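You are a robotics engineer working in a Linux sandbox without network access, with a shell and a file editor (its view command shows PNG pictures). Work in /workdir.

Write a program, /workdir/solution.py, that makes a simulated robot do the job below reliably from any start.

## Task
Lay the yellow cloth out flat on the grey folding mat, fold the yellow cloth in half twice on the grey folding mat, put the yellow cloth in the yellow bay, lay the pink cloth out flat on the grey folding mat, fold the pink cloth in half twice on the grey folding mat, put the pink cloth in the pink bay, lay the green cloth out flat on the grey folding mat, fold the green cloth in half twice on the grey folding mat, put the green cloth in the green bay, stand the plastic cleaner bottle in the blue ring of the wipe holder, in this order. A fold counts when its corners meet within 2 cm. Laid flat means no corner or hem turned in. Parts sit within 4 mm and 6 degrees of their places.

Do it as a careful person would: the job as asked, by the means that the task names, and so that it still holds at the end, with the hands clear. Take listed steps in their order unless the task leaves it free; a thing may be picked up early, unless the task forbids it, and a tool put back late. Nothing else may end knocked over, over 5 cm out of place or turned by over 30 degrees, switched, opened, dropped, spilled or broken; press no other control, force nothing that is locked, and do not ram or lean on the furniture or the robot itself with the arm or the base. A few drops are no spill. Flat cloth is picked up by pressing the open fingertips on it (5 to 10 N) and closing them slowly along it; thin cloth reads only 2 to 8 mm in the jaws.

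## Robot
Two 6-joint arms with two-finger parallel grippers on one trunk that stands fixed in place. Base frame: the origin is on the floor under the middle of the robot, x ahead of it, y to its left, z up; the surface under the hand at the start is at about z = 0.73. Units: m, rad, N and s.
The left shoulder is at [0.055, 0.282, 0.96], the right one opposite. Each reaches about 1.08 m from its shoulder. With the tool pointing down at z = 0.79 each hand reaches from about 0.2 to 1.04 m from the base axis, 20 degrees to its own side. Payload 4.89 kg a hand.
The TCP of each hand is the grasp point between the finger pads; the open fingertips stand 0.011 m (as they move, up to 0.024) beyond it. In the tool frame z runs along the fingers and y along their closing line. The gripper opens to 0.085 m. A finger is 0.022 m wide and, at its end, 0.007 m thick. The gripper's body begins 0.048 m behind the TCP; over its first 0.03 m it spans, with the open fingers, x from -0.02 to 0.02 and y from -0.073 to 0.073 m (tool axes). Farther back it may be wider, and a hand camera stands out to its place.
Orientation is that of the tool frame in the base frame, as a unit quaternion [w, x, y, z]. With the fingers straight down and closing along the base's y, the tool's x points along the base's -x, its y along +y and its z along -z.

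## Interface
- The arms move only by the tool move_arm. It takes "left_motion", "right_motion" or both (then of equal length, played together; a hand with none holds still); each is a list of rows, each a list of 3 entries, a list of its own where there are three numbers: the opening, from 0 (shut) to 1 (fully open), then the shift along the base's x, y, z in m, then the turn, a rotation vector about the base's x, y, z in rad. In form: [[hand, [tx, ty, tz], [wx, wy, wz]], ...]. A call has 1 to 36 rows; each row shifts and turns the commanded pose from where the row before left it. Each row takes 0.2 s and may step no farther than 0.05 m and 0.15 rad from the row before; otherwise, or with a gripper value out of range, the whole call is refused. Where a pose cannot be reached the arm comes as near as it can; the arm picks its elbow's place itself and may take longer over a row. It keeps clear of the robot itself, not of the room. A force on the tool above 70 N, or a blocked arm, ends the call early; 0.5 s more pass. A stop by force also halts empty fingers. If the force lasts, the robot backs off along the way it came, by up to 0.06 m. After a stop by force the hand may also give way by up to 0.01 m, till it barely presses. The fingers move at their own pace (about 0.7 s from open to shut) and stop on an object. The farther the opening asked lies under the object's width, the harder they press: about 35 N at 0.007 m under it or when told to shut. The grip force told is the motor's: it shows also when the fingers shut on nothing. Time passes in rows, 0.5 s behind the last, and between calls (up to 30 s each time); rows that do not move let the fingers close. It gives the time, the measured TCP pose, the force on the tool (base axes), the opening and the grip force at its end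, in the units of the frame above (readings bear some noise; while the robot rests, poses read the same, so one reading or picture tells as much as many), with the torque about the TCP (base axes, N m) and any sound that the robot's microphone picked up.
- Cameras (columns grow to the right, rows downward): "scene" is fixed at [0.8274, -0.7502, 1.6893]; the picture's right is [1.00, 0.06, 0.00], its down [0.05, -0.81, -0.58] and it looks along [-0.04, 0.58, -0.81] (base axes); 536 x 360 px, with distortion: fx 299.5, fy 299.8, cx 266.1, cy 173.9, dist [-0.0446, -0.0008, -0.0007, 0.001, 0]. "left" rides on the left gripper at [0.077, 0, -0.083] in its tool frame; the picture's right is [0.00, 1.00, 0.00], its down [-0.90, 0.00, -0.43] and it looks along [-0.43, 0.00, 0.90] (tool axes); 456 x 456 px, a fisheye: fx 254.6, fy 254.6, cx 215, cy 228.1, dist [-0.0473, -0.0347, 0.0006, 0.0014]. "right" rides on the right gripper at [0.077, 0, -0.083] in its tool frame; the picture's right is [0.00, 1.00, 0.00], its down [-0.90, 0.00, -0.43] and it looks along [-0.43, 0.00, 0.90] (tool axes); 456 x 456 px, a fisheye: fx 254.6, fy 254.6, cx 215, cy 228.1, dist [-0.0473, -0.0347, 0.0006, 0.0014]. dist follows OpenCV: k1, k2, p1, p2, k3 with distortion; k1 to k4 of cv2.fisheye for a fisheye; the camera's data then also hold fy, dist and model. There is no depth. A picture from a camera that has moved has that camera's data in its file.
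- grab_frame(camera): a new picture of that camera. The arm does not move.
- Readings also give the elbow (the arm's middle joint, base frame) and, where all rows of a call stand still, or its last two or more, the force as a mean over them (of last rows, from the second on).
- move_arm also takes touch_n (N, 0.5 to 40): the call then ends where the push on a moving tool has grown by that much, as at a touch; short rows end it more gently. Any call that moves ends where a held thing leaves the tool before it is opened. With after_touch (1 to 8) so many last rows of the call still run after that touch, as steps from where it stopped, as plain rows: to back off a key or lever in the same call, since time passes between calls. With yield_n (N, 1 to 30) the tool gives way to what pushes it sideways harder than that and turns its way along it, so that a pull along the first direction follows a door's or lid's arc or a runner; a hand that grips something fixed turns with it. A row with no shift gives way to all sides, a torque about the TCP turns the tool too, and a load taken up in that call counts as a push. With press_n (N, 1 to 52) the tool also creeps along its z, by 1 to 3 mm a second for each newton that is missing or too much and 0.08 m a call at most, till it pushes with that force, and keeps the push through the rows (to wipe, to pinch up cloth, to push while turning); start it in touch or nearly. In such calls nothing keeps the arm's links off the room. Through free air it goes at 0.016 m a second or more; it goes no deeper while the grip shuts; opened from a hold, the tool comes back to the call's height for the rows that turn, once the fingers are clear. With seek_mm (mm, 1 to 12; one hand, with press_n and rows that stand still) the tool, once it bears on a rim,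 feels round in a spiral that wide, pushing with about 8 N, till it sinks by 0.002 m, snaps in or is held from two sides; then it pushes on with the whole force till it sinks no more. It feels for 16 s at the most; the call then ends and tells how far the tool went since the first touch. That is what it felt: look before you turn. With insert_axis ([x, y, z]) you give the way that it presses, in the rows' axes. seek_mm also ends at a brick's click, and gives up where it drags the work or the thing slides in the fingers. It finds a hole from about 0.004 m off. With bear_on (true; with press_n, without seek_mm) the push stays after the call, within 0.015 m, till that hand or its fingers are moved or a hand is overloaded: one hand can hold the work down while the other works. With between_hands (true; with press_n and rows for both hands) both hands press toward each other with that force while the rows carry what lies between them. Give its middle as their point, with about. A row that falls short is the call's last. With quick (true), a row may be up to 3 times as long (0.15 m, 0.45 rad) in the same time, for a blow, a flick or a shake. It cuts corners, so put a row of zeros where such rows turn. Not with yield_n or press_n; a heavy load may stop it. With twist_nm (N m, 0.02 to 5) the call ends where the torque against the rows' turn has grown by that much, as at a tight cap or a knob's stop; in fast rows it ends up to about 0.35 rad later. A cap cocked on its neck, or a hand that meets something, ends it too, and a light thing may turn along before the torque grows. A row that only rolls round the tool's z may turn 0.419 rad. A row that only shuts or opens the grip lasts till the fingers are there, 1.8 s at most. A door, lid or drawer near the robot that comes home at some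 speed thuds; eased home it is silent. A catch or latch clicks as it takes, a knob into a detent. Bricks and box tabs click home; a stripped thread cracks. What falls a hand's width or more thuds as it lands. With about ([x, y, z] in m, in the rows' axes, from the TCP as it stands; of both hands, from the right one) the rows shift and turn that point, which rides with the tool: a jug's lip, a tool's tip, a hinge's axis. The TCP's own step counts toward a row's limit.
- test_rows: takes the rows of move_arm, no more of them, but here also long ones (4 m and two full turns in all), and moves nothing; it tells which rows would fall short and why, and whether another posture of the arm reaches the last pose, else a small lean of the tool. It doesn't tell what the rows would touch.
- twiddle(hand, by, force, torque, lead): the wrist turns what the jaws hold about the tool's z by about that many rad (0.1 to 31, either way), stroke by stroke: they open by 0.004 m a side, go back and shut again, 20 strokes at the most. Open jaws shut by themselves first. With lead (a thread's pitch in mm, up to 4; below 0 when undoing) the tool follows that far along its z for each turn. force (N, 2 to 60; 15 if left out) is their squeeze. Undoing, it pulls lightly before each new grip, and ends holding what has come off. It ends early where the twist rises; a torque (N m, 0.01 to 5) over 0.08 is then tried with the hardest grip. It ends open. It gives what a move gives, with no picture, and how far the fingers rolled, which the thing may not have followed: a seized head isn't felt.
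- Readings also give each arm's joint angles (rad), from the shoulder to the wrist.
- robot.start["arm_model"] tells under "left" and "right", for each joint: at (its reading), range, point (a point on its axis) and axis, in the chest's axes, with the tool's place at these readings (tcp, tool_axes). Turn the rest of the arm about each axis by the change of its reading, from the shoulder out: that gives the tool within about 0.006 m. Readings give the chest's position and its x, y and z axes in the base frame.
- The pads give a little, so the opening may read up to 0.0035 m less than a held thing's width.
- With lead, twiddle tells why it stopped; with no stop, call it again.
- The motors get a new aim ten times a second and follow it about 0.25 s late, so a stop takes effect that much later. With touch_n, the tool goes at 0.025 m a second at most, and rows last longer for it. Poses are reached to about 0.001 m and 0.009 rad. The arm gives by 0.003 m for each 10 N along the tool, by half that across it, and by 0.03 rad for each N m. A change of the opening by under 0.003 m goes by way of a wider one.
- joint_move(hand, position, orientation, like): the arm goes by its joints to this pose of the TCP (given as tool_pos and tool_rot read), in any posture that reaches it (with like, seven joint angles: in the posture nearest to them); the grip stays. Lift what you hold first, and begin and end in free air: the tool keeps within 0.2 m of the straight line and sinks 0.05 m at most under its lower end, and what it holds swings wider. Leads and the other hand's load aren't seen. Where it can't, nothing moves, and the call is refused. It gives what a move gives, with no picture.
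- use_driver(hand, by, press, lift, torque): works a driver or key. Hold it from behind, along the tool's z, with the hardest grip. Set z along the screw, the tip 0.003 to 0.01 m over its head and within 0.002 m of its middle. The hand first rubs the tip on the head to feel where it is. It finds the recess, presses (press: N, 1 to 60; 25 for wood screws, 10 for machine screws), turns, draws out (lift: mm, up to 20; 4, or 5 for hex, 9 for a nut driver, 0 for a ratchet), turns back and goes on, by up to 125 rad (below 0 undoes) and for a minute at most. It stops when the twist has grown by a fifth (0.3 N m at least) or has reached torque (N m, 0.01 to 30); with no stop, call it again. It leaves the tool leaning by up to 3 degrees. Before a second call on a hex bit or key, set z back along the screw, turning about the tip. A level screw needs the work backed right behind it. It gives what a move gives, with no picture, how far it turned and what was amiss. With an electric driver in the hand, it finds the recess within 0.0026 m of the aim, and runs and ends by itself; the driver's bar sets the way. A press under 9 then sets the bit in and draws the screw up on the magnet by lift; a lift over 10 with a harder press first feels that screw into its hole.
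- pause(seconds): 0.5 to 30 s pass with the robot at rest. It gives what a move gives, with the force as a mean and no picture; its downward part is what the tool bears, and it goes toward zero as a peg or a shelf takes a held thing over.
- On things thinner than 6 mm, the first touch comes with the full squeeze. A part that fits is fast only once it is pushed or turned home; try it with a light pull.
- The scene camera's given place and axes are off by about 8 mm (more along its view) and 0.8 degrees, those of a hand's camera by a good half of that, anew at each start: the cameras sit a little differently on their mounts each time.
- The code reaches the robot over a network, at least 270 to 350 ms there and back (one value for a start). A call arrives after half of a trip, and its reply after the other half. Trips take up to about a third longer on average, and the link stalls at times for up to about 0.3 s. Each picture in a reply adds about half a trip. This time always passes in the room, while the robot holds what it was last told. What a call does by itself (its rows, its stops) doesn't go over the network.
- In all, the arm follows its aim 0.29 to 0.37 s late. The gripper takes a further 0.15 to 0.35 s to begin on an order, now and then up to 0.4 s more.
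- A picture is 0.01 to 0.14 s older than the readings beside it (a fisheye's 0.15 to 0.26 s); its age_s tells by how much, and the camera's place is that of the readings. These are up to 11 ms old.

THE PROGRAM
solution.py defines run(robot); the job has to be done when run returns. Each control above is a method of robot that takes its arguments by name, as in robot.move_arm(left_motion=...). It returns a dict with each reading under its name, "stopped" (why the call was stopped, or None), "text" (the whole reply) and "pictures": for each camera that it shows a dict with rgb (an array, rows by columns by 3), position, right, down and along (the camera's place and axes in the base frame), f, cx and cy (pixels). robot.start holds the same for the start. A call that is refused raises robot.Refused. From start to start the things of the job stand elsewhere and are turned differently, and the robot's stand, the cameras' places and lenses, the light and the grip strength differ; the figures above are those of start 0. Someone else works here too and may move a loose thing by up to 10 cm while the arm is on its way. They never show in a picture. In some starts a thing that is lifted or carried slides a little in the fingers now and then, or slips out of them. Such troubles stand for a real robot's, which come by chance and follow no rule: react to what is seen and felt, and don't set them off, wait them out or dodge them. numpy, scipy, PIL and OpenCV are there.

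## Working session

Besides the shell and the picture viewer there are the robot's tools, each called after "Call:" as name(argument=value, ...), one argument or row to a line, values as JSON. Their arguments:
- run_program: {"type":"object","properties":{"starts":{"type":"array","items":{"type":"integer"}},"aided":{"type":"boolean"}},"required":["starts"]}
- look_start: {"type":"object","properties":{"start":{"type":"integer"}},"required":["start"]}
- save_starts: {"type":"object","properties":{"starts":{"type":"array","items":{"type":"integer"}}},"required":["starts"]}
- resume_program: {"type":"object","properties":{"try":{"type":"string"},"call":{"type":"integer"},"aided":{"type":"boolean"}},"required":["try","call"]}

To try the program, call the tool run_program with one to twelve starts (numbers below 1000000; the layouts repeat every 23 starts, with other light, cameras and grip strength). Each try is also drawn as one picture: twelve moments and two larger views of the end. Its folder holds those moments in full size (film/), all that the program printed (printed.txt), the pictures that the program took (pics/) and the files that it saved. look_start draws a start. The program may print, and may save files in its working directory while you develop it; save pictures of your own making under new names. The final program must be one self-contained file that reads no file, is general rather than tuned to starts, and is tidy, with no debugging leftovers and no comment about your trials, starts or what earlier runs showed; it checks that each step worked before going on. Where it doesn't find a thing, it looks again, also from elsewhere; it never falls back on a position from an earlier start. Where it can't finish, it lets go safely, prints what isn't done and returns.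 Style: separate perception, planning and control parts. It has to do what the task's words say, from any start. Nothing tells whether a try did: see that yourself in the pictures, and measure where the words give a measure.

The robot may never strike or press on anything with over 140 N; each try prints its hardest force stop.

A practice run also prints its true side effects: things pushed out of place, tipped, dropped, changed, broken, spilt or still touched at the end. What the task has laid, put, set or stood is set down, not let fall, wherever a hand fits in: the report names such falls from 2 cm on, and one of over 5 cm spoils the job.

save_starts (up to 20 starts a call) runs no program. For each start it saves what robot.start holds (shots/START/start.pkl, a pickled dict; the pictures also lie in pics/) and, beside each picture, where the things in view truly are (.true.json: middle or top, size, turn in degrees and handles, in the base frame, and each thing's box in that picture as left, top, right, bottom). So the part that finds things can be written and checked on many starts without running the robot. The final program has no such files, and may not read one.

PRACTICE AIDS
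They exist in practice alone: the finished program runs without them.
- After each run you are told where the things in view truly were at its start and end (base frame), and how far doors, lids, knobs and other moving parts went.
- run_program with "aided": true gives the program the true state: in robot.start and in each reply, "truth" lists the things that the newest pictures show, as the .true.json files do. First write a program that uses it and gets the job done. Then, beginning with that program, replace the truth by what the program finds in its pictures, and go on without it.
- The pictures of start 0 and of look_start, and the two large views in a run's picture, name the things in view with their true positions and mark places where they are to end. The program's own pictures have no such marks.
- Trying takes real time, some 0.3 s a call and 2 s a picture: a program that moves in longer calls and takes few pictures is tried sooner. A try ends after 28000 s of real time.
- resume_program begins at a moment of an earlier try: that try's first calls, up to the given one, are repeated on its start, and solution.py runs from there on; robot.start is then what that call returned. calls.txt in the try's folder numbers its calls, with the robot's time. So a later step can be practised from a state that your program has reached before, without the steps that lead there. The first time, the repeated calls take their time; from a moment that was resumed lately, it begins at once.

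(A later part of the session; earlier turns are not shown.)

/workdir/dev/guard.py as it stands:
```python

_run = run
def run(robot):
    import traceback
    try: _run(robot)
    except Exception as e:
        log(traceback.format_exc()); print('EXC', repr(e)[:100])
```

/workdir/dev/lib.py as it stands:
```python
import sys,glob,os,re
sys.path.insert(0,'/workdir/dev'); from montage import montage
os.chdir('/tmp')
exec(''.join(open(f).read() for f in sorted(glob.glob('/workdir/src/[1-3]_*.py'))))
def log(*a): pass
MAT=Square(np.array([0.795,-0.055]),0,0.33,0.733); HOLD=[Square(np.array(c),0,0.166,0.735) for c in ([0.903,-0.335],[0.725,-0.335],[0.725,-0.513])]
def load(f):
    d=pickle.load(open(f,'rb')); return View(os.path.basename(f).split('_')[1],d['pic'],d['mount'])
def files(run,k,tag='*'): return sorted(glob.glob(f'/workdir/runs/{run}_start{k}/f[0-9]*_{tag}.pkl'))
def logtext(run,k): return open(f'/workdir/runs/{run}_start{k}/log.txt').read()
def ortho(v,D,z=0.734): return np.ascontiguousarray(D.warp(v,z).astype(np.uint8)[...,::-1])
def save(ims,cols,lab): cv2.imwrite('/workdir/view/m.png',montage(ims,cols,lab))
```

```bash
cd /workdir; cat src/3_planning.py | tail -n +331
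```

```text
        A cloth that hangs square is draped: it is let go beyond the table's edge, where the pleats fall open.
        """
        ahead = heading(self.mat.yaw)
        plans = []
        for pair in (option.grips, option.grips[::-1]):
            line = pair[0].xy - pair[1].xy
            turn = abs(wrap(bearing(line) - self.mat.yaw - np.pi / 2))
            side = np.sign(cross(pair[0].facing + pair[1].facing, line))
            if turn < 1.95:
                plans.append((turn + side * option.square, pair, side))
        for _, pair, side in sorted(plans, key=lambda plan: plan[0]):
            width = norm(pair[0].xy - pair[1].xy)
            aside, stretch = max(width - CLOTH_SIDE, 0) / 2, max(option.span - width, 0)
            if option.square:
                grips = [replace(grip, facing=-side * grip.facing, stroke=None) for grip in pair]
                end = self.mat.point(-self.brink - (0.01 if side < 0 else 0.022), aside)
                found = self.carry(poses, dict(zip(HANDS, grips)), end, -ahead, lay_track(0.21, 0.05), tilt=0.4, stretch=stretch)
                option.kind += 'D' if side < 0 else 'V'  #DBG
            else:
                end = self.mat.point(0.07 * side - 0.012, aside)
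                found = self.carry(poses, dict(zip(HANDS, pair)), end, side * ahead, lay_track(0.22, 0.045), stretch=stretch)
            if found:
                return found
        return None

    def tow(self, poses, cloth):
        """Both hands slide a spread cloth by its far corners until it lies in the middle of the mat."""
        ahead, left = self.mat.normals()[:2]
        tips = [tip for tip in cloth.tips if self.inland(tip.xy) > 0.1]
        ends = [max(tips, key=lambda tip: tip.xy @ (ahead + SIDE[hand] * left), default=None) for hand in HANDS]
        if ends[0] is ends[1] or abs(norm(ends[0].xy - ends[1].xy) / CLOTH_SIDE - 1) > 0.12:
            return None
        along, width = unit(ends[0].xy - ends[1].xy), max(norm(ends[0].xy - ends[1].xy), CLOTH_SIDE) + 0.002
        gap, turn = 0.012, wrap(bearing(left) - bearing(along))
        back, inset, ridge = (0.011, 0.012, perp(along)) if OPT.get('lengthwise') else (0.012, 0.01, along)
        grips = {hand: Grip(tip.xy + back * perp(along) - inset * SIDE[hand] * along, ridge, ahead, LEVEL, gap)
                 for hand, tip in zip(HANDS, ends)}
        goals = {hand: self.mat.point(CLOTH_SIDE / 2 - 0.012 - back, SIDE[hand] * (width / 2 - inset)) for hand in HANDS}
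        choices = [dict(zip(HANDS, choice)) for choice in product(*(self.pinch_poses(*item) for item in grips.items()))]
        for presses in sorted(choices, key=awkwardness):
            slide = {hand: reaching(hand, at(goals[hand], pose.tip[2]), pose.yaw + turn, gap, spare=0.006) for hand, pose in presses.items()}
            approach = self.clear(presses) and self.clear(slide) and self.approach(poses, presses)
            if approach:
                log('chosen', 'TOW', {h: (np.round(g.xy, 3).tolist(), round(float(bearing(g.ridge)), 2)) for h, g in grips.items()})  #DBG
                return Tow(grips, approach, slide)
        return None

    def stretched(self, lay, top, taut):
        """The stages of a lay for hands that have parted from top to taut; it shifts clear of the holder."""
        apart = unit(top["left"].tip - top["right"].tip)
        before, after = ((poses["left"].tip - poses["right"].tip) @ apart for poses in (top, taut))
        gained = max(after - before - 0.004, 0)
        aside = (max(before + gained, CLOTH_SIDE) - max(before, CLOTH_SIDE)) / 2
        log('STRETCH', after, gained)  #DBG
        return [{hand: reaching(hand, pose.tip + (SIDE[hand] * gained / 2 + aside) * apart, pose.yaw, pose.gap, pose.lean)
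                 for hand, pose in stage.items()} for stage in lay]

    def flatten(self, poses, cloth, held, missed):
        """The most promising next go at a cloth that is not flat.

        Held are the points by which it was last laid, missed those where pinches have failed since.
        """
        def rank(option):
            misses = sum(norm(grip.xy - xy) < 0.012 for grip in option.grips for xy in missed)
            return option.score * 0.3 ** misses * np.exp(0.15 * self.random.standard_normal())

        draped = self.inland(cloth.outline).min() < 0.005 and cloth.area > 0.55 * CLOTH_SIDE ** 2
        off_mat = self.mat.outside(cloth.quad.corners).max() > 0 and cloth.area > 0.96 * CLOTH_SIDE ** 2
        tow = self.tow(poses, cloth) if draped or off_mat else None
        if tow:
            return tow
        cloth.tips = [tip for tip in cloth.tips if self.inland(tip.xy) > 0.012]
        options = sorted(flattening_options(cloth, held), key=rank, reverse=True)
        log('options', [(o.kind, round(float(o.score), 2)) for o in options[:6]])  #DBG
        for option in options:
            found = self.spread(poses, option) if len(option.grips) == 2 else self.trail(poses, option.grips[0], cloth)
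            if found:
                log('chosen', option.kind + '%.2f' % option.score, {h: (np.round(g.xy, 3).tolist(), round(float(bearing(g.ridge)), 2)) for h, g in found.grips.items()})  #DBG
                return found
        return None

    # ------------------------------------------------------------ folding and putting away

    def first_fold(self, poses, cloth):
        """Both hands lift the cloth by its middle line and lay it down doubled, turned to suit the next fold."""
        quad = cloth.quad
        sides = {hand: np.argmax(SIDE[hand] * quad.normals @ perp(heading(self.mat.yaw))) for hand in HANDS}
        along = unit(quad.middles[sides["left"]] - quad.middles[sides["right"]])
        for slant, side in product((0.9, 0.7, -0.9, -0.7), (-1, 1)):
            facing, way = -side * perp(along), side * heading(self.mat.yaw + slant)
            grips = {hand: Grip(quad.middles[k] - 0.014 * SIDE[hand] * along - 0.002 * facing, along, facing,
                                -0.008 * SIDE[hand] * along) for hand, k in sides.items()}
            found = self.carry(poses, grips, self.mat.point(-0.012) + 0.045 * way, way, lay_track(0.11, 0.06, 0.005))
            if found:
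                log('chosen', 'F1', {h: (np.round(g.xy, 3).tolist(), round(float(bearing(g.ridge)), 2)) for h, g in found.grips.items()})  #DBG
                return found
        return None

    def second_fold(self, poses, cloth, crease):
        """Both hands lift the doubled cloth by its middle line; its crease lies toward crease.

        They lean apart, so that the outer corners of the fingertips pinch right at the cloth's edges.
        A pinch takes only the layer that it touches, so the top hem is first slid off the one under it.
        """
        quad = cloth.quad
        first = np.argmax(quad.normals @ crease)
        along = unit(quad.middles[first] - quad.middles[first - 2])
        ends = [(cloth.border_point(quad.middles[first]), along, OPT.get('inset1', 0.005), None),
                (cloth.border_point(quad.middles[first - 2]), -along, OPT.get('inset2', 0.004), OPT.get('peel', 0.012) * along)]
        ends.sort(key=lambda end: -end[0][1])
        for lean, side, slant in product((OPT.get('lean2', 0.3), 0.45), (1, -1), (0.0, 0.4, -0.4)):
            way = side * heading(self.mat.yaw + slant)
            facing = perp(along) * np.sign(perp(along) @ way)
            grips = {hand: Grip(xy - (inset + 0.011 * np.cos(lean)) * out, out, facing, -0.002 * out, lean=-lean * out, peel=peel)
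                     for hand, (xy, out, inset, peel) in zip(HANDS, ends)}
            found = self.carry(poses, grips, self.mat.point(-0.02) + 0.045 * way, way, lay_track(0.11, 0.06, 0.007))
            if found:
                log('chosen', 'F2', {h: (np.round(g.xy, 3).tolist(), round(float(bearing(g.ridge)), 2)) for h, g in found.grips.items()})  #DBG
                return found
        return None

    def stow(self, poses, cloth, crease, bay):
        """One hand lifts the folded cloth by its crease and lays it in the middle of its bay.

        One finger holds the layers still while the other, on the mat, pushes the crease up against it.
        """
        side = np.argmax(cloth.quad.normals @ crease)
        out = cloth.quad.normals[side]
        bite = OPT.get('bite', 0.034)
        gap = bite + 0.008
        grip = Grip(cloth.quad.middles[side] + (gap / 2 - bite) * out, perp(out), out, -0.004 * out, gap,
                    lean=-0.06 * out, drift=-gap / 2 * out)
        for way in sorted(bay.normals(), key=lambda way: -way @ out):
            found = self.carry(poses, {"right": grip}, bay.centre + 0.034 * way, way, lay_track(0.1, 0.05, 0.01), bay.z, 0.4)
            if found:
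                log('chosen', 'ST', {h: (np.round(g.xy, 3).tolist(), round(float(bearing(g.ridge)), 2)) for h, g in found.grips.items()})  #DBG
                return found
        return None

    # ------------------------------------------------------------ the bottle

    def bottle_pose(self, foot, gap, lean):
        """The right hand round the body of an upright bottle whose foot is at this point."""
        yaw = arm_heading("right", foot) + 0.03
        return Pose(foot + 0.078 * UP, yaw, gap, lean * heading(yaw))

    def bottle_track(self, foot, ring):
        """Where the bottle's foot goes on its way over the ring: low round the holder, if that way is free."""
        ahead, over = heading(self.mat.yaw), at(ring.centre, ring.top + 0.018)
        beyond = max(bay.centre @ ahead + bay.side / 2 for bay in self.bays.values()) + HOLDER_WALL + BOTTLE_WIDTH / 2 + 0.014
        beside = ring.centre + 0.06 * unit(foot[:2] - ring.centre)
        low = [foot[:2], foot[:2] + max(beyond - foot[:2] @ ahead, 0) * ahead, beside + (beyond - beside @ ahead) * ahead]
        line = np.vstack([np.linspace(a, b, 12) for a, b in zip(low, low[1:])])
        if min(bay.outside(line).min() for bay in self.bays.values()) < HOLDER_WALL + BOTTLE_WIDTH / 2 + 0.003:
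            low = low[:1]
        return [at(xy, foot[2] + 0.008) for xy in low] + [at(low[-1], over[2]), over]

    def bottle_lean(self, foot):
        """The least lean with which the right hand reaches the bottle and can lift it, or None."""
        for lean in np.arange(0.75, 1.2, 0.025):
            if all(spare_reach("right", self.bottle_pose(foot + rise * UP, OPEN, lean)) > 0.003 for rise in (0, 0.04)):
                return lean
        return None


@dataclass
class Option:
    """A way to take hold of a cloth: one grip to trail it by, or two to spread it by."""
    score: float
    grips: list
    span: float = 0.0       # up to which two hands may part
    square: bool = False    # whether the cloth will hang from two neighbouring corners at its full width
    kind: str = ''  #DBG


def corner_grip(tip, facing):
    """A pleat along the line that halves a corner."""
    out = tip.outward
    return Grip(tip.xy - 0.021 * out, out, facing, -0.009 * out, stroke=0.014 * out)


def hem_grip(xy, out, facing):
    """A pleat across a hem, just inside it."""
    return Grip(xy - 0.011 * out, out, facing, -0.008 * out, stroke=0.008 * out)


def peg_grip(xy, front, aside):
    """A pleat along the front hem, right at its end: the cloth then hangs at its full width, as if pegged out."""
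    return Grip(xy - (PINCH_GAP / 2 + 0.012) * front - 0.011 * aside, aside, front, -0.005 * (front + aside),
                stroke=0.045 * front + 0.003 * aside)


def corner_beliefs(cloth, held):
    """Each tip with the belief (0..1) that it is one of the cloth's four corners."""
    def hung(points):
        """How far points lie from the line between the held ones."""
        line = np.linspace(held[0], held[-1], 20)
        return norm(points[..., None, :] - line).min(-1)

    for tip in cloth.tips:
        pleated = 0.45 * bell(tip.angle - 0.8, 0.35) * min(tip.straight / 0.025, 1)
        # Only a corner gets this far from the rest of the cloth, and a corner hangs lowest.
        far_out = 0.7 * np.clip((norm(cloth.outline - tip.xy).max() / CLOTH_SIDE - 1.1) / 0.15, 0, 1)
        lowest = 0.45 * bell(hung(cloth.outline).max() - hung(tip.xy), 0.012) if held else 0.0
        belief = 1 - (1 - max(tip.cornerness, pleated, 0.04)) * (1 - max(far_out, lowest) * (tip.angle < 2.1))
        yield belief * (1.0 if cloth.room(tip.xy - 0.02 * tip.outward) > 0.04 else 0.1), tip


def front_of(cloth, a, b):
    """Across the line between two points, away from the cloth's middle."""
    normal = perp(unit(a - b))
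    return normal * (1 if normal @ (a - cloth.centre) > 0 else -1)


def pair_option(cloth, a, b, belief):
    """Spreading the cloth by two tips, taken for the ends of one hem."""
    distance, along, front = norm(a.xy - b.xy), unit(a.xy - b.xy), front_of(cloth, a.xy, b.xy)
    border = cloth.border(a.xy, b.xy)
    bulge = (cloth.outline[border] - a.xy) @ front
    score = (belief * (0.25 + 0.75 * bell(max(bulge.max(), 0), 0.03)) * (0.4 + 0.6 * bell(distance - CLOTH_SIDE, 0.04))
             * (0.6 + 0.4 * np.mean(cloth.shade[border] < 0.12)))
    grips, pegs = [], 0
    for tip, aside in ((a, along), (b, -along)):
        hem, flank = sorted(tip.legs, key=lambda leg: leg @ aside)
        if abs(tip.angle - np.pi / 2) < 0.35 and tip.straight > 0.02 and hem @ aside < -0.5 and flank @ front < 0:
            own_front = unit(-flank + np.sign(perp(hem) @ -flank) * perp(hem))
            grips.append(peg_grip(tip.xy, own_front, perp(own_front) * np.sign(perp(own_front) @ -hem)))
            pegs += 1
        else:
            grips.append(corner_grip(tip, turned(tip.outward, np.pi / 4 * np.sign(cross(aside, front)))))
    taut = distance > 0.98 * CLOTH_SIDE and np.abs(bulge).max() < 0.006
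    return Option(score, grips, 0.0 if taut else 1.36 * CLOTH_SIDE, pegs == 2,
                  kind='P%d_' % pegs,  #DBG
                  )


def kite_options(cloth, head, tail, belief):
    """Spreading a drawn-out cloth by one end and by a hem near the other, which lets a free corner hang lowest."""
    for way in (1, -1):
        run = cloth.run(tail, way)
        length = norm(run[-1] - run[0])
        if length > 0.045:
            i = max(min(len(run) - 24, 150), 35)
            out = -way * perp(unit(run[min(i + 9, len(run) - 1)] - run[i - 9]))
            along = unit(head.xy - run[i])
            front = perp(along) * np.sign(perp(along) @ out)
            yield Option(0.5 * belief * (0.4 + 0.6 * bell(tail.angle - np.pi / 2, 0.4)) * min(0.3 + length / 0.14, 1.2),
                         [corner_grip(head, front), hem_grip(run[i], out, front)], 1.36 * CLOTH_SIDE,
                         kind='K',  #DBG
                         )


def flattening_options(cloth, held):
    cover = cloth.area / CLOTH_SIDE ** 2
    crumpled = np.clip((0.7 - cover) / 0.2, 0.1, 1)
    corners = list(corner_beliefs(cloth, held))
    for belief, tip in corners:
        again = any(norm(tip.xy - xy) < 0.05 for xy in held)
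        yield Option((0.02 + 0.13 * belief) * crumpled * (0.3 if again else 1), [corner_grip(tip, -tip.outward)],
                     kind='T',  #DBG
                     )
    for angle in (0.0, np.pi / 2, 0.8, -0.8):
        yield Option(0.002, [Grip(cloth.centre, heading(angle), heading(angle), 0.01 * heading(angle))],
                     kind='C',  #DBG
                     )
    for (belief_a, a), (belief_b, b) in combinations(corners, 2):
        distance, belief = norm(a.xy - b.xy) / CLOTH_SIDE, np.sqrt(belief_a * belief_b)
        if 0.72 < distance < 1.1:
            fresh = sum(all(norm(tip.xy - xy) > 0.06 for xy in held) for tip in (a, b))
            yield pair_option(cloth, a, b, belief * (0.6 + cover) * (0.3, 0.75, 1.0)[fresh])
        elif distance > 1.12:
            yield from kite_options(cloth, a, b, belief * crumpled)
            yield from kite_options(cloth, b, a, belief * crumpled)
        # Held by a corner and by any far point, the cloth lets a neighbour of that corner hang lowest.
        if distance > 0.55 and not all(any(norm(tip.xy - xy) < 0.05 for xy in held) for tip in (a, b)):
            front = front_of(cloth, a.xy, b.xy)
            yield Option((0.17 * max(belief_a, belief_b) + 0.1 * belief) * min(distance + 0.1, 1) * crumpled,
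                         [corner_grip(a, front), corner_grip(b, front)], 1.36 * CLOTH_SIDE,
                         kind='S',  #DBG
                         )
```

```bash
cd /workdir; cat src/4_control.py; cat dev/x12.py; cat dev/build.py
```

```text
# ======================================================================================
# Control
# ======================================================================================

TROUBLE = ("its limit", "left the tool", "blocked")     # words in the robot's reasons for a stop
PRESS_FORCE = 9.0


class Setback(Exception):
    """A step did not work out."""


class Arms:
    """Plays stages on the robot and keeps track of the commanded poses."""

    def __init__(self, robot):
        self.robot = robot
        self.reading = robot.start
        self.mounts = {camera: np.zeros(6) for camera in (*HANDS, "scene")}
        self.poses = {hand: Pose.measured(self.reading[hand + "_tool_pos"], self.reading[hand + "_tool_rot"], OPEN, 0.0)
                      for hand in HANDS}
        self.n = 0; self.t0 = time.time(); self.tag = ''  #DBG

    def gap(self, hand):
        return self.reading[hand + "_finger_gap"]

    def measured(self, hand):
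        pose = self.poses[hand]
        return Pose.measured(self.reading[hand + "_tool_pos"], self.reading[hand + "_tool_rot"], pose.gap, pose.yaw)

    def move(self, *stages, hands=HANDS, settle=False, stride=0.045, **options):
        """Returns whether a touch or search that was asked for ended the move; any other early end is a setback."""
        track = [self.poses, *steps(self.poses, [*stages, *[{}] * (2 * settle)], stride)]
        for first in range(0, len(track) - 1, 36):
            part = track[first:first + 37]
            rows = {hand + "_motion": [self.row(a[hand], b[hand]) for a, b in zip(part, part[1:])] for hand in hands}
            try:
                self.reading = self.robot.move_arm(**rows, **options)
            except self.robot.Refused as refusal:
                raise Setback(f"a move was refused: {refusal}") from refusal
            self.poses = dict(part[-1])
            stopped = self.reading["stopped"]
            r = self.reading  #DBG
            log('t', r['time_s'], 'real', int(time.time() - self.t0), 'rows', len(part) - 1, options, [l[:150] for l in r['text'].split('\n') if not l.startswith(('left_', 'right_', 'chest', 'time_s', 'left joints', 'right joints', 'truth'))])  #DBG
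            for h in hands: log('    ', h, r[h + '_tool_pos'], 'err', np.round(1000 * (np.array(r[h + '_tool_pos']) - self.poses[h].pos), 1), 'yaw %.2f lean %.2f' % (self.poses[h].yaw, norm(self.poses[h].lean)), 'F', r[h + '_ft_force'], 'gap', r[h + '_finger_gap'], r[h + '_finger_force'])  #DBG
            astray = any(norm(self.measured(hand).pos - self.poses[hand].pos) > 0.02 for hand in hands)
            at_rest = settle and first + 37 >= len(track)
            if stopped or astray or at_rest or "press_n" in options:
                for hand in hands:
                    give = 0.0003 * max(self.reading[hand + "_ft_force"][2], 0) * ("press_n" in options)
                    self.poses[hand] = self.measured(hand).moved(-give * UP)
            if stopped and options.keys() & {"touch_n", "seek_mm"} and not any(word in stopped for word in TROUBLE):
                return True
            if stopped or (astray and "press_n" not in options):
                raise Setback(stopped or "a hand fell short of its goal")
        return False

    @staticmethod
    def row(a, b):
        turn = cv2.Rodrigues(b.axes @ a.axes.T)[0].ravel()
        return [float(min(b.gap / OPEN, 1)), (b.pos - a.pos).tolist(), turn.tolist()]

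    def look(self, camera):
        picture = self.robot.grab_frame(camera=camera)["pictures"][camera]
        self.n += 1; log('look', self.n, camera, self.tag)  #DBG
        pickle.dump({'pic': picture, 'mount': self.mounts[camera]}, open('f%03d_%s_%s.pkl' % (self.n, camera, self.tag), 'wb'))  #DBG
        return View(camera, picture, self.mounts[camera])


class Job:
    """The steps of the job, each checked before the next."""

    def __init__(self, robot):
        self.arms = Arms(robot)
        self.plan = Planner()
        self.ring = None

    # ------------------------------------------------------------ moving and looking

    def go(self, goal, first=()):
        """Takes the stages in first, then a free way to the goal, and comes to rest."""
        poses = self.arms.poses
        for stage in first:
            poses = {**poses, **stage}
        route = self.plan.route(poses, goal)
        if route is None:
            if first:
                self.arms.move(*first)
            raise Setback("there is no free way for the hands")
        self.arms.move(*first, *route, settle=True)

    def views_from(self, goal, cameras=HANDS):
        if any(norm(pose.pos - self.arms.poses[hand].pos) + abs(pose.yaw - self.arms.poses[hand].yaw) > 0.03
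               for hand, pose in goal.items()):
            self.go(goal)
        return [self.arms.look(camera) for camera in cameras]

    def views_of(self, xy, hand=None):
        hand, goals = self.plan.viewpoints(xy, hand)
        goals.sort(key=lambda goal: norm(goal[hand].pos - self.arms.poses[hand].pos))
        return [self.views_from(goal, [hand])[0] for goal in goals]

    def search(self, finder, views, what):
        """What finder makes of the views at hand, else of views from further places over the table."""
        found = finder(views)
        for ahead, left in ((0.75, 0.15), (0.92, 0.15), (0.75, 0.33), (0.92, 0.42), (0.7, 0.55)):
            if found is None:
                goal = {hand: self.plan.lookout(hand, [ahead, min(left * SIDE[hand], 0.36)], height=0.28) for hand in HANDS}
                found = finder(self.views_from(goal, (*HANDS, "scene")))
        if found is None:
            raise Setback(f"the {what} is not to be seen")
        return found

    def survey(self):
        """Finds the mat, the bays and the ring, and calibrates the hand cameras on the mat's edges."""
        def first(finder):
            return lambda views: next((found for found in map(finder, views) if found is not None), None)

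        self.arms.tag = 'cal'  #DBG
        plan, scene = self.plan, self.arms.look("scene")
        plan.mat = self.search(first(find_mat), [scene], "mat")
        views = [view for goal in plan.calibration_poses() for view in self.views_from(goal)]
        plan.mat, mounts = calibrate(views, first(find_mat)(views) or plan.mat)
        self.arms.mounts.update(mounts)
        plan.brink = find_brink(views, plan.mat)
        log('mat', plan.mat, mounts, plan.brink)  #DBG
        for colour in CLOTHS:
            plan.bays[colour] = self.search(first(lambda view: find_bay(view, colour)), views + [scene], colour + " bay")
        self.arms.tag = 'bays'  #DBG
        holder = np.mean([bay.centre for bay in plan.bays.values()], axis=0)
        close = self.views_of(holder + [0.05, 0])
        for colour, bay in plan.bays.items():
            nearest_first = sorted(close, key=lambda view: norm(view.place[:2] - bay.centre))
            plan.bays[colour] = first(lambda view: find_bay(view, colour))(nearest_first) or bay
        self.ring = self.search(lambda seen: find_ring(seen, holder), close, "blue ring")
        plan.cap = find_cap(views + close + [scene])
        log('bays', plan.bays, 'cap', plan.cap, self.ring)  #DBG

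    def see(self, colour):
        """The cloth of this colour as it lies now."""
        plan = self.plan
        views = self.views_from(plan.watch())
        cap = find_cap(views)
        plan.cap = plan.cap if cap is None else cap
        spot = self.search(lambda seen: spot_cloth(seen, colour, plan.bays[colour]), views, colour + " cloth")
        if plan.mat.outside(spot) > 0.0:
            views = self.views_of(spot)
        cloth = find_cloth(views, colour, Grid(spot, 0.25, 0.001), plan.mat.z, plan.bays)
        if cloth is None:
            raise Setback(f"the {colour} cloth is not where it was spotted")
        q = cloth.quad  #DBG
        log('SEE', self.arms.tag, 'area %.4f' % cloth.area, 'centre', q.centre, 'sides', q.sides, 'gaps', q.gaps, 'stray', q.stray, 'skew', q.skew, 'yaw', wrap(bearing(q.normals[0]), np.pi / 2))  #DBG
        return cloth

    # ------------------------------------------------------------ handling cloth

    def peel(self, hand, pose, shift):
        """Slides the top layer a little way off the one under it and comes back to the pose."""
        start, lifted = pose.moved(at(0.3 * shift, 0)), 0.008 * UP
        self.arms.move({hand: start}, {}, {}, {}, {hand: start.moved(at(shift, 0))}, {},
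                       hands=[hand], stride=0.004, press_n=PRESS_FORCE)
        self.arms.move({hand: self.arms.poses[hand].moved(lifted)}, {hand: pose.moved(lifted)}, {hand: pose}, hands=[hand], settle=True)
        if OPT.get('peek'): tag = self.arms.tag; self.arms.tag = 'p' + tag; self.arms.look(hand); self.arms.tag = tag  #DBG

    def shut(self, targets, grips):
        """Presses the open fingertips on the cloth, shuts them, and eases off so that they grip in full."""
        arms, hands = self.arms, list(targets)
        closing = [{hand: pose.moved(gap=0.0) for hand, pose in targets.items()}]
        if OPT.get('nowait'): closing = [{hand: pose.moved(at(0.0006 * grips[hand].ridge, 0), 0.0) for hand, pose in targets.items()}] + [{}] * 5  #DBG
        if any(grips[hand].drift is not None for hand in hands):
            closing = [{hand: pose.moved(at(share * grips[hand].drift, 0), (1 - share) * pose.gap)
                        for hand, pose in targets.items()} for share in np.linspace(0, 1, 9)[1:]] + [{}, {}]
        arms.move(targets, {}, {}, *closing, hands=hands, press_n=PRESS_FORCE)
        eased = {hand: arms.measured(hand).moved(0.0005 * UP) for hand in hands}
        arms.move(eased, {}, hands=hands)
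        for _ in range(2):
            if min(arms.reading[hand + "_finger_force"] for hand in hands) < 15:
                arms.move({}, {}, {}, hands=hands)

    def pinch(self, handling):
        """Pinches the cloth at each grip; a miss is tried again further in."""
        arms, grips = self.arms, handling.grips
        arms.move(*handling.approach, settle=True)
        targets = handling.approach[-1]
        for _ in range(2):
            for hand, pose in targets.items():
                if grips[hand].peel is not None:
                    self.peel(hand, pose, grips[hand].peel)
            self.shut(targets, grips)
            targets = {hand: pose.moved(at(grips[hand].inward, 0), pose.gap + 0.004)
                       for hand, pose in targets.items() if arms.gap(hand) < 0.0013}
            log('PINCH', {h: arms.gap(h) for h in grips})  #DBG
            if not targets:
                return
            arms.move({hand: arms.poses[hand].moved(0.012 * UP) for hand in targets},
                      {hand: pose.moved(0.012 * UP) for hand, pose in targets.items()}, {}, {}, targets, hands=list(targets))
        raise Setback("the fingers shut on nothing")

    def handle(self, handling):
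        """Pinches the cloth up, lays it down, lets go and returns where the fingers left it."""
        arms, hands = self.arms, list(handling.grips)
        self.pinch(handling)
        if OPT.get('peek'): tag = arms.tag; arms.tag = 'p' + tag; [arms.look(h) for h in hands]  #DBG
        arms.move(*handling.lift, hands=hands)
        lay = handling.lay
        if handling.stretch > 0:
            top = dict(arms.poses)
            apart = unit(top["left"].tip - top["right"].tip) * handling.stretch / 2
            arms.move({hand: top[hand].moved(SIDE[hand] * apart) for hand in HANDS}, touch_n=2.0)
            lay = self.plan.stretched(lay, top, arms.poses)
        if OPT.get('peek'): arms.look('scene'); arms.tag = tag  #DBG
        if any(arms.gap(hand) < 0.001 for hand in hands):
            raise Setback("the cloth slipped out")
        arms.move(*lay, hands=hands)
        self.release(hands, handling.strokes)
        return [pose.tip[:2] for pose in lay[-1].values()]

    def tow(self, tow):
        """Presses the fingertips on the cloth, slides it and lifts them off again."""
        arms = self.arms
        arms.move(*tow.approach, settle=True)
        arms.move({}, {}, {}, {}, tow.slide, {}, stride=0.012, press_n=PRESS_FORCE)
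        self.go(self.plan.watch(), [{hand: pose.moved(rise * UP) for hand, pose in arms.poses.items()} for rise in (0.008, 0.03)])

    def release(self, hands, strokes=None):
        """Lets go, drawing the pleats flat along the strokes, and brings the hands back over the mat."""
        arms, stages = self.arms, []
        held = {hand: arms.poses[hand] for hand in hands}
        if strokes:
            def opening(share, gap):
                return {hand: pose.moved(at(share * strokes[hand], 0) + (tip_length(0) - tip_length(gap)) * pose.axis, gap)
                        for hand, pose in held.items()}
            arms.move({}, {}, opening(0.0, 0.012), opening(0.4, PINCH_GAP + 0.004), opening(1.0, PINCH_GAP + 0.004),
                      hands=hands, stride=0.008, press_n=4)
        else:
            stages = [{hand: pose.moved(0.002 * UP, arms.gap(hand) + 0.014) for hand, pose in held.items()}, {}, {}, {}]
        poses = {**arms.poses, **(stages[0] if stages else {})}
        back = {hand: poses[hand].moved(-0.03 * poses[hand].axis) for hand in hands}
        up = {hand: reaching(hand, pose.tip + 0.06 * UP, pose.yaw, pose.gap, pose.lean) for hand, pose in back.items()}
        self.go(self.plan.watch(), [*stages, back, up])

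    def recover(self):
        """After a setback: lays down what a hand still holds and clears the hands."""
        arms = self.arms
        holding = [hand for hand in HANDS if arms.poses[hand].gap == 0 and arms.gap(hand) > 0.001
                   and arms.poses[hand].tip[2] > TABLE_Z + 0.04][:1]
        free = {hand: arms.poses[hand].moved(gap=0.03) for hand in HANDS if hand not in holding}
        raised = {hand: reaching(hand, at(pose.tip, max(pose.tip[2], TABLE_Z + 0.15)), pose.yaw, pose.gap, pose.lean)
                  for hand, pose in {**arms.poses, **free}.items()}
        arms.move(free, {}, {}, raised)
        for hand in holding:
            end, way = list(self.plan.lanes())[4 + (hand == "right")]
            lane = [{hand: reaching(hand, at(end - back * way, self.plan.mat.z + height), arms.poses[hand].yaw, 0.0)}
                    for back, height in lay_track(0.3, 0.02)]
            self.go({OTHER[hand]: self.plan.park(OTHER[hand]), **lane[0]})
            arms.move(*lane[1:], hands=[hand])
            self.release([hand])

    def put_away(self, colour):
        """Lays a cloth flat, folds it twice and stows it; after a step that fails it goes on from what it sees."""
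        plan, arms = self.plan, self.arms
        folds, crease, held, missed = None, None, [], []
        for _ in range(OPT.get('goes', 45)):
            self.count = getattr(self, 'count', -1) + 1; arms.tag = '%s%d' % (colour[0], self.count); OPT.get('vary', lambda: 0)()  #DBG
            handling = None
            try:
                cloth = self.see(colour)
                if is_flat(cloth) and plan.mat.outside(cloth.quad.corners).max() < 0.003:
                    folds = 0
                elif folds is not None:
                    folds = next((count for count in (folds + 1, folds) if count in (1, 2) and (is_folded(cloth, count) or (OPT.get('lax') and count == 2 and cloth.area < 0.02))), None)
                log('FOLDS', folds); OPT['peek'] = folds in (1, 2)  #DBG
                if folds is None:
                    handling = plan.flatten(arms.poses, cloth, held, missed)
                elif folds == 0:
                    handling = plan.first_fold(arms.poses, cloth)
                elif folds == 1:
                    handling = plan.second_fold(arms.poses, cloth, crease)
                else:
                    handling = plan.stow(arms.poses, cloth, crease, plan.bays[colour])
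                if handling is None:
                    raise Setback("no grip on the cloth can be reached")
                if isinstance(handling, Tow):
                    self.tow(handling)
                    held, missed = [], []
                    continue
                held, missed, crease = self.handle(handling), [], handling.way
                if folds == 2: arms.tag = 'bay' + arms.tag  #DBG
                if folds == 2 and is_stowed(self.views_of(plan.bays[colour].centre), colour, plan.bays[colour]):
                    return
            except Setback as setback:
                log('SETBACK', setback)  #DBG
                missed += [grip.xy for grip in handling.grips.values()] if handling else []
                self.recover()
        raise Setback(f"the {colour} cloth would not lie as it should")

    # ------------------------------------------------------------ the bottle

    def see_cap(self, views=()):
        """The middle of the bottle's cap, from close by."""
        plan = self.plan
        if plan.cap is not None:
            views = self.views_of(plan.cap[:2] - [0.15, 0], "right")
        rough = self.search(find_cap, views, "bottle")
        if plan.cap is None or norm(rough - plan.cap) > 0.06:
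            plan.cap = rough
            close = find_cap(self.views_of(rough[:2] - [0.15, 0], "right"))
            rough = rough if close is None else close
        plan.cap = rough
        log('CAP', rough)  #DBG
        return rough

    def grasp_bottle(self, cap):
        """Takes the upright bottle by its body; returns where its foot is and the hand's lean."""
        plan, arms = self.plan, self.arms
        foot = at(cap, cap[2] - CAP_HEIGHT if cap[2] - CAP_HEIGHT > TABLE_Z + 0.012 else TABLE_Z)
        lean = plan.bottle_lean(foot)
        if lean is None:
            raise Setback("the bottle is out of reach")
        grasp = plan.bottle_pose(foot, OPEN, lean)
        if not shows_cap(self.views_from({"right": grasp.moved(-0.1 * grasp.axis)}, ["right"])[0], cap):
            raise Setback("the bottle is not where it was")
        arms.move({"right": grasp}, hands=["right"], stride=0.02, settle=True)
        arms.move({"right": grasp.moved(gap=0.0)}, hands=["right"], settle=True)
        if abs(arms.gap("right") - BOTTLE_WIDTH) > 0.008:
            raise Setback("the fingers missed the bottle")
        return foot, lean

    def seat_bottle(self, foot, lean):
        """Carries the held bottle over the ring, feels it in and lets go."""
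        plan, arms, ring = self.plan, self.arms, self.ring

        def holding(point):
            return {"right": plan.bottle_pose(point, 0.0, lean)}

        def foot_height():
            return arms.measured("right").pos[2] - 0.078

        arms.move(*map(holding, plan.bottle_track(foot, ring)), hands=["right"], stride=0.03, settle=True)
        arms.look('right')  #DBG
        arms.move(holding(at(ring.centre, HOLDER_FLOOR_Z - 0.008)), hands=["right"], stride=0.004, touch_n=4.0)
        log('FOOT', foot_height())  #DBG
        if foot_height() > HOLDER_FLOOR_Z + 0.015:
            arms.move({}, {}, hands=["right"], press_n=10, seek_mm=8, insert_axis=[0, 0, -1])
            log('FOOT', foot_height())  #DBG
        self.free_bottle()

    def free_bottle(self):
        pose = self.arms.poses["right"].moved(gap=OPEN)
        self.arms.move({"right": pose}, {}, {"right": pose.moved(-0.12 * pose.axis)}, hands=["right"], stride=0.02)

    def stand_bottle(self):
        self.arms.tag = 'bottle'  #DBG
        for _ in range(OPT.get('bottle_goes', 5)):
            cap = self.see_cap()
            if norm(cap[:2] - self.ring.centre) < 0.01 and abs(cap[2] - CAP_HEIGHT - HOLDER_FLOOR_Z) < 0.012:
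                return
            try:
                if cap[2] < TABLE_Z + 0.09: raise Setback('lying')  #DBG
                self.seat_bottle(*self.grasp_bottle(cap))
                self.plan.cap = at(self.ring.centre, HOLDER_FLOOR_Z + CAP_HEIGHT)
            except Setback as setback:
                log('SETBACK', setback)  #DBG
                self.free_bottle()
        raise Setback("the bottle would not stand in its ring")

def run(robot):
    job = Job(robot)
    k = int(round(robot.start['pictures']['scene']['f'] * 100))
    rng = np.random.default_rng(k + 2)
    def vary():
        OPT.update(lengthwise=int(rng.choice([0, 1])), nowait=int(rng.choice([0, 1])), peel=float(rng.choice([0.011, 0.016])), lean2=float(rng.choice([0.27, 0.4])))
        if getattr(job, 'count', 0) >= 17: raise KeyboardInterrupt
        log('MODE', {k: v for k, v in OPT.items() if k != 'vary'})
    OPT.update(vary=vary, bottle_goes=3, lax=1)
    job.plan.random = rng
    job.survey()
    try: job.stand_bottle(); print('bottle')
    except Setback as e: log(e)
    try:
        for colour in CLOTHS: job.put_away(colour); print('stowed')
    except KeyboardInterrupt: pass
"""python3 dev/build.py [experiment.py | final] -> solution.py"""
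import sys, glob, re
src = ''.join(open(f).read() for f in sorted(glob.glob('/workdir/src/[1-9]_*.py')))
arg = sys.argv[1] if len(sys.argv) > 1 else ''
if arg == 'final':
    src = ''.join(l for l in src.splitlines(True) if not l.rstrip().endswith('#DBG'))
    assert 'OPT' not in src and 'log(' not in src.replace('np.log(', '')
else:
    src += (open(arg).read() if arg else '') + open('/workdir/dev/guard.py').read()
open('/workdir/solution.py', 'w').write(src); print(len(src.splitlines()), 'lines')
```

```bash
cd /workdir; cat dev/folds.py dev/acts.py dev/seq.py dev/guard.py; python3 dev/acts.py 012; grep -h STOWED runs/012*/log.txt
```

```text
"""python3 dev/folds.py RUN : for each second fold: doubled cloth, peeks, result, bay"""
exec(open('/workdir/dev/lib.py').read())
run=sys.argv[1]; S=int(sys.argv[2]); cols=int(sys.argv[3]); lo,hi=(int(sys.argv[4]),int(sys.argv[5])) if len(sys.argv)>4 else (0,99); ims=[];lab=[]; n=0
def top(k,tag,c,h,z=0.737):
    V=[load(f) for f in files(run,k,tag) if 'scene' not in f][-2:]
    if not V: return np.zeros((S,S,3),np.uint8)
    g=ortho(V[-1],Grid(c,h,2*h/S),z).astype(np.float32); return np.clip(g+1.0*(g-cv2.GaussianBlur(g,(0,0),5)),0,255).astype(np.uint8)
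for d in sorted(glob.glob(f'/workdir/runs/{run}_start*'),key=lambda d:int(d.split('start')[-1])):
    k=d.split('start')[-1]; B=re.split(r'\n(?=MODE)',logtext(run,k))
    for i,b in enumerate(B):
        if 'chosen F2' not in b or i+1>=len(B): continue
        n+=1
        if not lo<n<=hi: continue
        tag=re.search(r'SEE (\w+)',b).group(1); m=re.search(r'SEE (\w+) area \S+ centre (\[.*?\])',B[i+1]); M=eval(b.split('\n')[0][5:])
        if not m: continue
        P=[f for f in files(run,k,'p'+tag) if 'scene' not in f]
        gaps=' '.join('/'.join('%.1f'%(1000*g) for g in eval(x).values()) for x in re.findall(r'PINCH (.*)',b))
        for f in P[:1]:
            im=load(f).rgb[170:330,135:295,::-1]; ims.append(cv2.resize(im,(S,S),interpolation=cv2.INTER_CUBIC)); lab.append(f"{k} {tag} p{M.get('peel',0)*1000:.0f} l{M.get('lean2')} {gaps}")
        ims.append(top(k,m.group(1),np.array(eval(m.group(2))),0.095)); lab.append(m.group(1)+(' X' if 'SETBACK' in b else ''))
        bay=[[0.903,-0.335],[0.725,-0.335],[0.725,-0.513]]['ypg'.index(tag[0])]
        ims.append(top(k,'bay'+m.group(1),np.array(bay),0.105,0.74)); lab.append(' '.join('%.1f'%(1000*g) for x in re.findall(r'PINCH (.*)',B[i+1]) for g in eval(x).values()) if 'chosen ST' in B[i+1] else '')
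print(n); save(ims,cols,lab)
"""python3 dev/acts.py RUN : the actions of each start, one line each"""
import sys,glob,re
for d in sorted(glob.glob(f'/workdir/runs/{sys.argv[1]}_start*'),key=lambda d:int(d.split('start')[-1])):
    out=[]
    for l in open(d+'/log.txt',errors='ignore'):
        if l.startswith('SEE'): tag=l.split()[1]
        if l.startswith('chosen'): out.append((tag+':' if not out or out[-1].startswith('ST') or l.split()[1] in ('F1','F2','ST') else '')+re.sub(r'[\d.]{4}$','',l.split()[1]).replace('_',''))
        if l.startswith('SETBACK'): out.append('X('+('slip' if 'left the' in l or 'slipped' in l else 'miss' if 'nothing' in l else l[8:48].strip())+')')
        if l.startswith('Traceback'): out.append('CRASH')
    print(d.split('start')[-1],' '.join(out))
"""python3 dev/seq.py RUN STEP COLS starts... : one top view per SEE, with the grips chosen next"""
exec(open('/workdir/dev/lib.py').read())
run,step,cols=sys.argv[1],float(sys.argv[2]),int(sys.argv[3]); ims=[];lab=[]
for k in sys.argv[4:]:
    k,_,pat=k.partition(':')
    L=logtext(run,k).splitlines(); n0=len(ims)
    for i,l in enumerate(L):
        if not l.startswith('SEE') or not re.search(pat,l.split()[1]): continue
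        looks=[int(x.split()[1]) for x in L[:i] if x.startswith('look')][-2:]
        v=load(glob.glob(f'/workdir/runs/{run}_start{k}/f{looks[0]:03d}_*.pkl')[0])
        c=np.array(eval(re.search(r'centre (\[.*?\])',l).group(1))); c=np.array([0.785,-0.045]) if len([x for x in L[:i] if x.startswith('look') and x.split()[-1]==l.split()[1]])==2 else c
        D=Grid(c,[0.175,0.195],step); im=ortho(v,D); t=''
        for x in L[i+1:]:
            if x.startswith('SEE'): break
            if x.startswith('chosen'):
                for h,(p,a) in eval(x[x.index('{'):]).items():
                    p=np.array(p); q=lambda u:tuple(np.round(D.pixels(u)).astype(int).tolist())
                    cv2.line(im,q(p-0.014*perp(heading(a))),q(p+0.014*perp(heading(a))),(255,0,0) if h=='left' else (0,0,255),2)
                t+=' '+x.split()[1]
            if x.startswith('PINCH'): t+=' g'+'/'.join('%.1f'%(1000*g) for g in eval(x[6:]).values())
            if x.startswith('STRETCH'): t+=' D%d'%(1000*float(x.split()[1]))
            if x.startswith('SETBACK'): t+=' X'
        cv2.putText(im,t,(0,im.shape[0]-5),0,0.42,(255,255,255),2,cv2.LINE_AA); cv2.putText(im,t,(0,im.shape[0]-5),0,0.42,(0,0,0),1,cv2.LINE_AA)
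        ims.append(im); lab.append(k+' '+l.split()[1]+' '+l.split()[3][2:])
    if not pat:
        while len(ims)%cols: ims.append(ims[0]*0); lab.append('')
save(ims,cols,lab)

_run = run
def run(robot):
    import traceback
    try: _run(robot)
    except Exception as e:
        log(traceback.format_exc()); print('EXC', repr(e)[:100])
11 y0:T S P0 S P1 P0 P0 P2D TOW P2D TOW P2D TOW P1 X(slip) S K P1
12 y0:T S P1 P2D TOW y5:F1 y6:F2 y7:ST T S S P1 P1 P2V TOW P2V TOW
13 y0:T T S X(miss) T T S P2V TOW P1 P0 P2D X(slip) P2V TOW TOW TOW TOW TOW
14 y0:T T S P1 S P1 P1 P2D TOW y9:F1 y10:F2 y11:ST y12:ST T T S T
15 y0:S S X(slip) K S P2D TOW y6:F1 y7:F2 y8:ST T S S P1 P1 P1 P1 P1
16 y0:T T S P1 P1 TOW P2V TOW y8:F1 y9:F2 y10:ST T S P1 P1 X(slip) S K
17 y0:T S P1 P2V TOW y5:F1 y6:F2 y7:ST T S P1 K P2V TOW p14:F1 p15:F2 p16:ST
18 y0:T T S P1 P2D TOW y6:F1 P2D TOW P1 X(slip) P2D TOW P2D TOW P2V TOW y16:F1
19 y0:T T S S K P1 P2D TOW y8:F1 y9:F2 y10:ST y11:ST T S P2D TOW P2D
20 y0:T T T S K P0 P1 P2D TOW P2V TOW y11:F1 y12:F2 y13:ST y14:ST T S
21 y0:T S P1 P2V TOW y5:F1 y6:F2 y7:ST T S S X(slip) P0 P1 P2V TOW p15:F1 p16:F2
22 y0:T T K K P1 P2V TOW P2V TOW y9:F1 y10:F2 y11:ST y12:ST T P1 K K
STOWED 0.8835 0.0
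STOWED 0.8127 0.0005
STOWED 0.8962 0.0
STOWED 0.8832 0.0
STOWED 0.9207 0.0
STOWED 0.8868 0.0
STOWED 0.8736 0.0
STOWED 0.7786 0.0005
STOWED 0.8685 0.0
STOWED 0.6658 0.0041
STOWED 0.8392 0.0
STOWED 0.8542 0.0
STOWED 0.6905 0.0032
STOWED 0.8804 0.0
```

```bash
cd /workdir; cat dev/lib.py dev/zoom.py dev/mock.py | head -150; python3 dev/folds.py 012 220 9 0 12
```

```text
import sys,glob,os,re
sys.path.insert(0,'/workdir/dev'); from montage import montage
os.chdir('/tmp')
exec(''.join(open(f).read() for f in sorted(glob.glob('/workdir/src/[1-3]_*.py'))))
def log(*a): pass
MAT=Square(np.array([0.795,-0.055]),0,0.33,0.733); HOLD=[Square(np.array(c),0,0.166,0.735) for c in ([0.903,-0.335],[0.725,-0.335],[0.725,-0.513])]
def load(f):
    d=pickle.load(open(f,'rb')); return View(os.path.basename(f).split('_')[1],d['pic'],d['mount'])
def files(run,k,tag='*'): return sorted(glob.glob(f'/workdir/runs/{run}_start{k}/f[0-9]*_{tag}.pkl'))
def logtext(run,k): return open(f'/workdir/runs/{run}_start{k}/log.txt').read()
def ortho(v,D,z=0.734): return np.ascontiguousarray(D.warp(v,z).astype(np.uint8)[...,::-1])
def save(ims,cols,lab): cv2.imwrite('/workdir/view/m.png',montage(ims,cols,lab))
"""python3 dev/zoom.py RUN STEP COLS k:tag[:x,y,half] ..."""
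exec(open('/workdir/dev/lib.py').read())
run,step,cols=sys.argv[1],float(sys.argv[2]),int(sys.argv[3]); ims=[];lab=[]
for a in sys.argv[4:]:
    k,tag,*r=a.split(':'); x,y,h=eval(r[0]) if r else (0.785,-0.055,0.155)
    V=[load(f) for f in files(run,k,tag) if 'scene' not in f][-2:]; D=Grid([x,y],h,step)
    if r: im=ortho(min(V,key=lambda v:norm(v.place[:2]-[x,y])),D)
    else:
        A,B=[ortho(v,D) for v in V]; im=np.hstack([A[:,:A.shape[1]//2],B[:,A.shape[1]//2:]])
    g=im.astype(np.float32); im=np.clip(g+1.0*(g-cv2.GaussianBlur(g,(0,0),6)),0,255).astype(np.uint8)
    ims.append(im); lab.append(a)
save(ims,cols,lab)
"""Kinematic stand-in for the robot: checks row limits and reach, draws a flat world. For smoke tests only."""
import sys, os, pickle, json, runpy, tempfile, shutil
import numpy as np, cv2
from scipy.spatial.transform import Rotation as R
B=runpy.run_path('/workdir/dev/base.py')
class Refused(Exception): pass
COL={'pink':(190,100,130),'green':(60,140,80),'yellow':(190,160,40)}
sq=lambda c,h:np.array(c)+np.array(h)*np.array([[1,1],[1,-1],[-1,-1],[-1,1]])
BAY={'yellow':[0.903,-0.335],'pink':[0.725,-0.335],'green':[0.725,-0.513]}
PILE={'yellow':[0.74,0.22],'pink':[0.97,0.2],'green':[0.814,0.395]}
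KITE=np.array([[0.745,-0.2],[0.82,0.06],[0.75,0.14],[0.68,0.07]])
def rot(P,a):
    c=P.mean(0); return c+(P-c)@np.array([[np.cos(a),np.sin(a)],[-np.sin(a),np.cos(a)]])
SEQ=[None,KITE,np.array([[0.88,-0.18],[0.85,0.06],[0.72,0.12],[0.63,-0.1]]),sq([0.687,-0.055],[0.098,0.128]),sq([0.785,-0.055],0.128),rot(sq([0.783,-0.055],[0.065,0.128]),0.9),sq([0.775,-0.055],0.065),"bay"]
class Mock:
    Refused=Refused
    def __init__(s,k=0):
        s.start=pickle.load(open(f'/workdir/shots/{k}/start.pkl','rb'))
        T={t['name']:t for t in json.load(open(f'/workdir/shots/{k}/pics/000_scene.true.json'))['things']}
        s.bottle=np.array([*T['plastic cleaner bottle']['centre'][:2],0.73]); s.inhand=None
        s.p={h:np.array(s.start[h+'_tool_pos']) for h in B['HANDS']}
        s.R={h:R.from_quat(np.roll(s.start[h+'_tool_rot'],-1)) for h in B['HANDS']}
        s.g={h:1 for h in B['HANDS']}; s.t=0; s.stage={c:0 for c in COL}; s.held=None
        s.G=B['Grid']([0.9,0],np.array([0.5,0.8]),0.001); s.draw()
    def shape(s,c):
        P=SEQ[min(s.stage[c],7)]
        return np.array(PILE[c])+0.075*np.array([[1,0.1],[0,-1],[-1,0],[0.1,1]]) if P is None else sq(BAY[c],0.062) if isinstance(P,str) else P
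    def draw(s):
        w=np.full(s.G.shape+(3,),85,np.uint8)
        def poly(P,c): cv2.fillPoly(w,[np.round(s.G.px(np.array(P))).astype(np.int32)],c)
        poly(sq([0.291,0],[0.3,0.8]),(110,105,95)); poly(sq([0.795,-0.055],0.165),(175,175,172)); poly(sq([0.814,-0.424],0.184),(200,200,200))
        for c,p in BAY.items(): poly(sq(p,0.083),COL[c]); poly(sq(p,0.068),(200,200,200))
        for c in COL: poly(s.shape(c),COL[c])
        s.w=w
    def reply(s,stopped=None,**kw):
        r=dict(stopped=stopped,text='',time_s=round(s.t,1),pictures={})
        for h in s.p:
            r[h+'_tool_pos']=s.p[h].tolist(); r[h+'_tool_rot']=np.roll(s.R[h].as_quat(),1).tolist()
            r[h+'_ft_force']=r[h+'_mean force']=[0,0,6.0 if 'press_n' in kw else 0]; r[h+'_moment']=[0,0,0]
            r[h+'_finger_gap']=max(s.g[h]*0.085,0.049 if s.inhand is not None and h=='right' else 0.0025); r[h+'_finger_force']=30*(s.g[h]==0)
        return r
    def move_arm(s,left_motion=None,right_motion=None,**kw):
        M={h:m for h,m in (('left',left_motion),('right',right_motion)) if m is not None}
        assert len({len(m) for m in M.values()})==1
        json.dumps([M,kw]); n=len(next(iter(M.values()))); assert 1<=n<=36
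        worst={h:1 for h in M}; near=1; stopped=None
        for i in range(n):
            for h,m in M.items():
                g,d,w=m[i]; assert 0<=g<=1 and np.linalg.norm(d)<=0.05 and np.linalg.norm(w)<=0.15,(m[i])
                if 'touch_n' in kw and len(M)==2: d=np.array(d)*0.2; stopped='as much as was asked'
                s.p[h]=s.p[h]+d; s.R[h]=R.from_rotvec(w)*s.R[h]
                if s.inhand is not None and h=='right':
                    s.bottle=s.p[h]+s.inhand
                    if s.bottle[2]<0.735 and 'touch_n' in kw: s.p[h][2]+=0.735-s.bottle[2]; s.bottle[2]=0.735; stopped='as much as was asked'
                    if g>0.6: s.inhand=None
                elif h=='right' and g<0.55<s.g[h] and np.linalg.norm(s.p[h][:2]-s.bottle[:2])<0.02: s.inhand=s.bottle-s.p[h]
                elif g==0 and s.g[h]>0: s.held=min(COL,key=lambda c:np.linalg.norm(s.shape(c).mean(0)-s.p[h][:2]))
                elif g>0 and s.g[h]==0 and s.held: s.stage[s.held]+=1; s.held=None; s.draw()
                s.g[h]=g; worst[h]=min(worst[h],B['reach_margin'](h,s.p[h],s.R[h]))
            near=min(near,np.linalg.norm(s.p['left']-s.p['right']))
        s.t+=0.2*n+1.2
        if 'press_n' in kw and len(M)==2 and all(np.linalg.norm(np.sum([r[1] for r in m],0))>0.07 for m in M.values()):
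            c=min(COL,key=lambda c:np.linalg.norm(s.shape(c).mean(0)-[0.7,-0.055])); s.stage[c]+=1; s.draw()
        for h in M:
            if worst[h]<0.001: print('t',round(s.t,1),'REACH',h,round(worst[h],3),s.p[h].round(3))
        if near<0.14: print('t',round(s.t,1),'NEAR',near)
        return s.reply(stopped,**kw)
    def pause(s,seconds): s.t+=seconds; return s.reply()
    def grab_frame(s,camera):
        pic=dict(s.start['pictures'][camera]); s.t+=0.5
        if camera!='scene':
            T=s.R[camera]; pic['position']=s.p[camera]+T.apply([0.077,0,-0.083]); pic['right']=T.apply([0,1,0]); pic['down']=T.apply([-0.903,0,-0.4296]); pic['along']=T.apply([-0.4296,0,0.903])
        v=B['View'](pic); H,W=pic['rgb'].shape[:2]
        m=s.G.px(v.on_plane(np.indices((H,W))[::-1].reshape(2,-1).T,0.733)).reshape(H,W,2).astype(np.float32)
        im=cv2.remap(s.w,m,None,cv2.INTER_LINEAR)
        def cyl(c,r,z0,z1,col):
            P=np.array([[c[0]+r*np.cos(a),c[1]+r*np.sin(a),z] for a in np.arange(0,6.3,0.2) for z in (z0,z1)])
            if (B['unit'](P[0]-v.place)@v.axes[2])>0.4: cv2.fillPoly(im,[cv2.convexHull(np.round(v.project(P)*8).astype(np.int32))],col,shift=3)
        cyl([0.903,-0.513],0.035,0.735,0.77,(25,85,150)); b=s.bottle; cyl(b,0.025,b[2],b[2]+0.1,(200,200,200)); cyl(b,0.0125,b[2]+0.11,b[2]+0.132,(200,50,15))
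        pic['rgb']=im
        return dict(pictures={camera:pic},stopped=None,text='')
if __name__=='__main__':
    d='/tmp/mock'; shutil.rmtree(d,ignore_errors=True); os.makedirs(d); os.chdir(d)
    m=Mock(int(sys.argv[1]))
    runpy.run_path('/workdir/solution.py')['run'](m); print('t',round(m.t),m.stage,m.bottle.round(3))
    if os.path.exists('log.txt'):
        L=open('log.txt').read()
        if 'Traceback' in L: print(L[L.index('Traceback'):])
        print(''.join(l for l in L.splitlines(True) if 'SETBACK' in l),end='')
10
```

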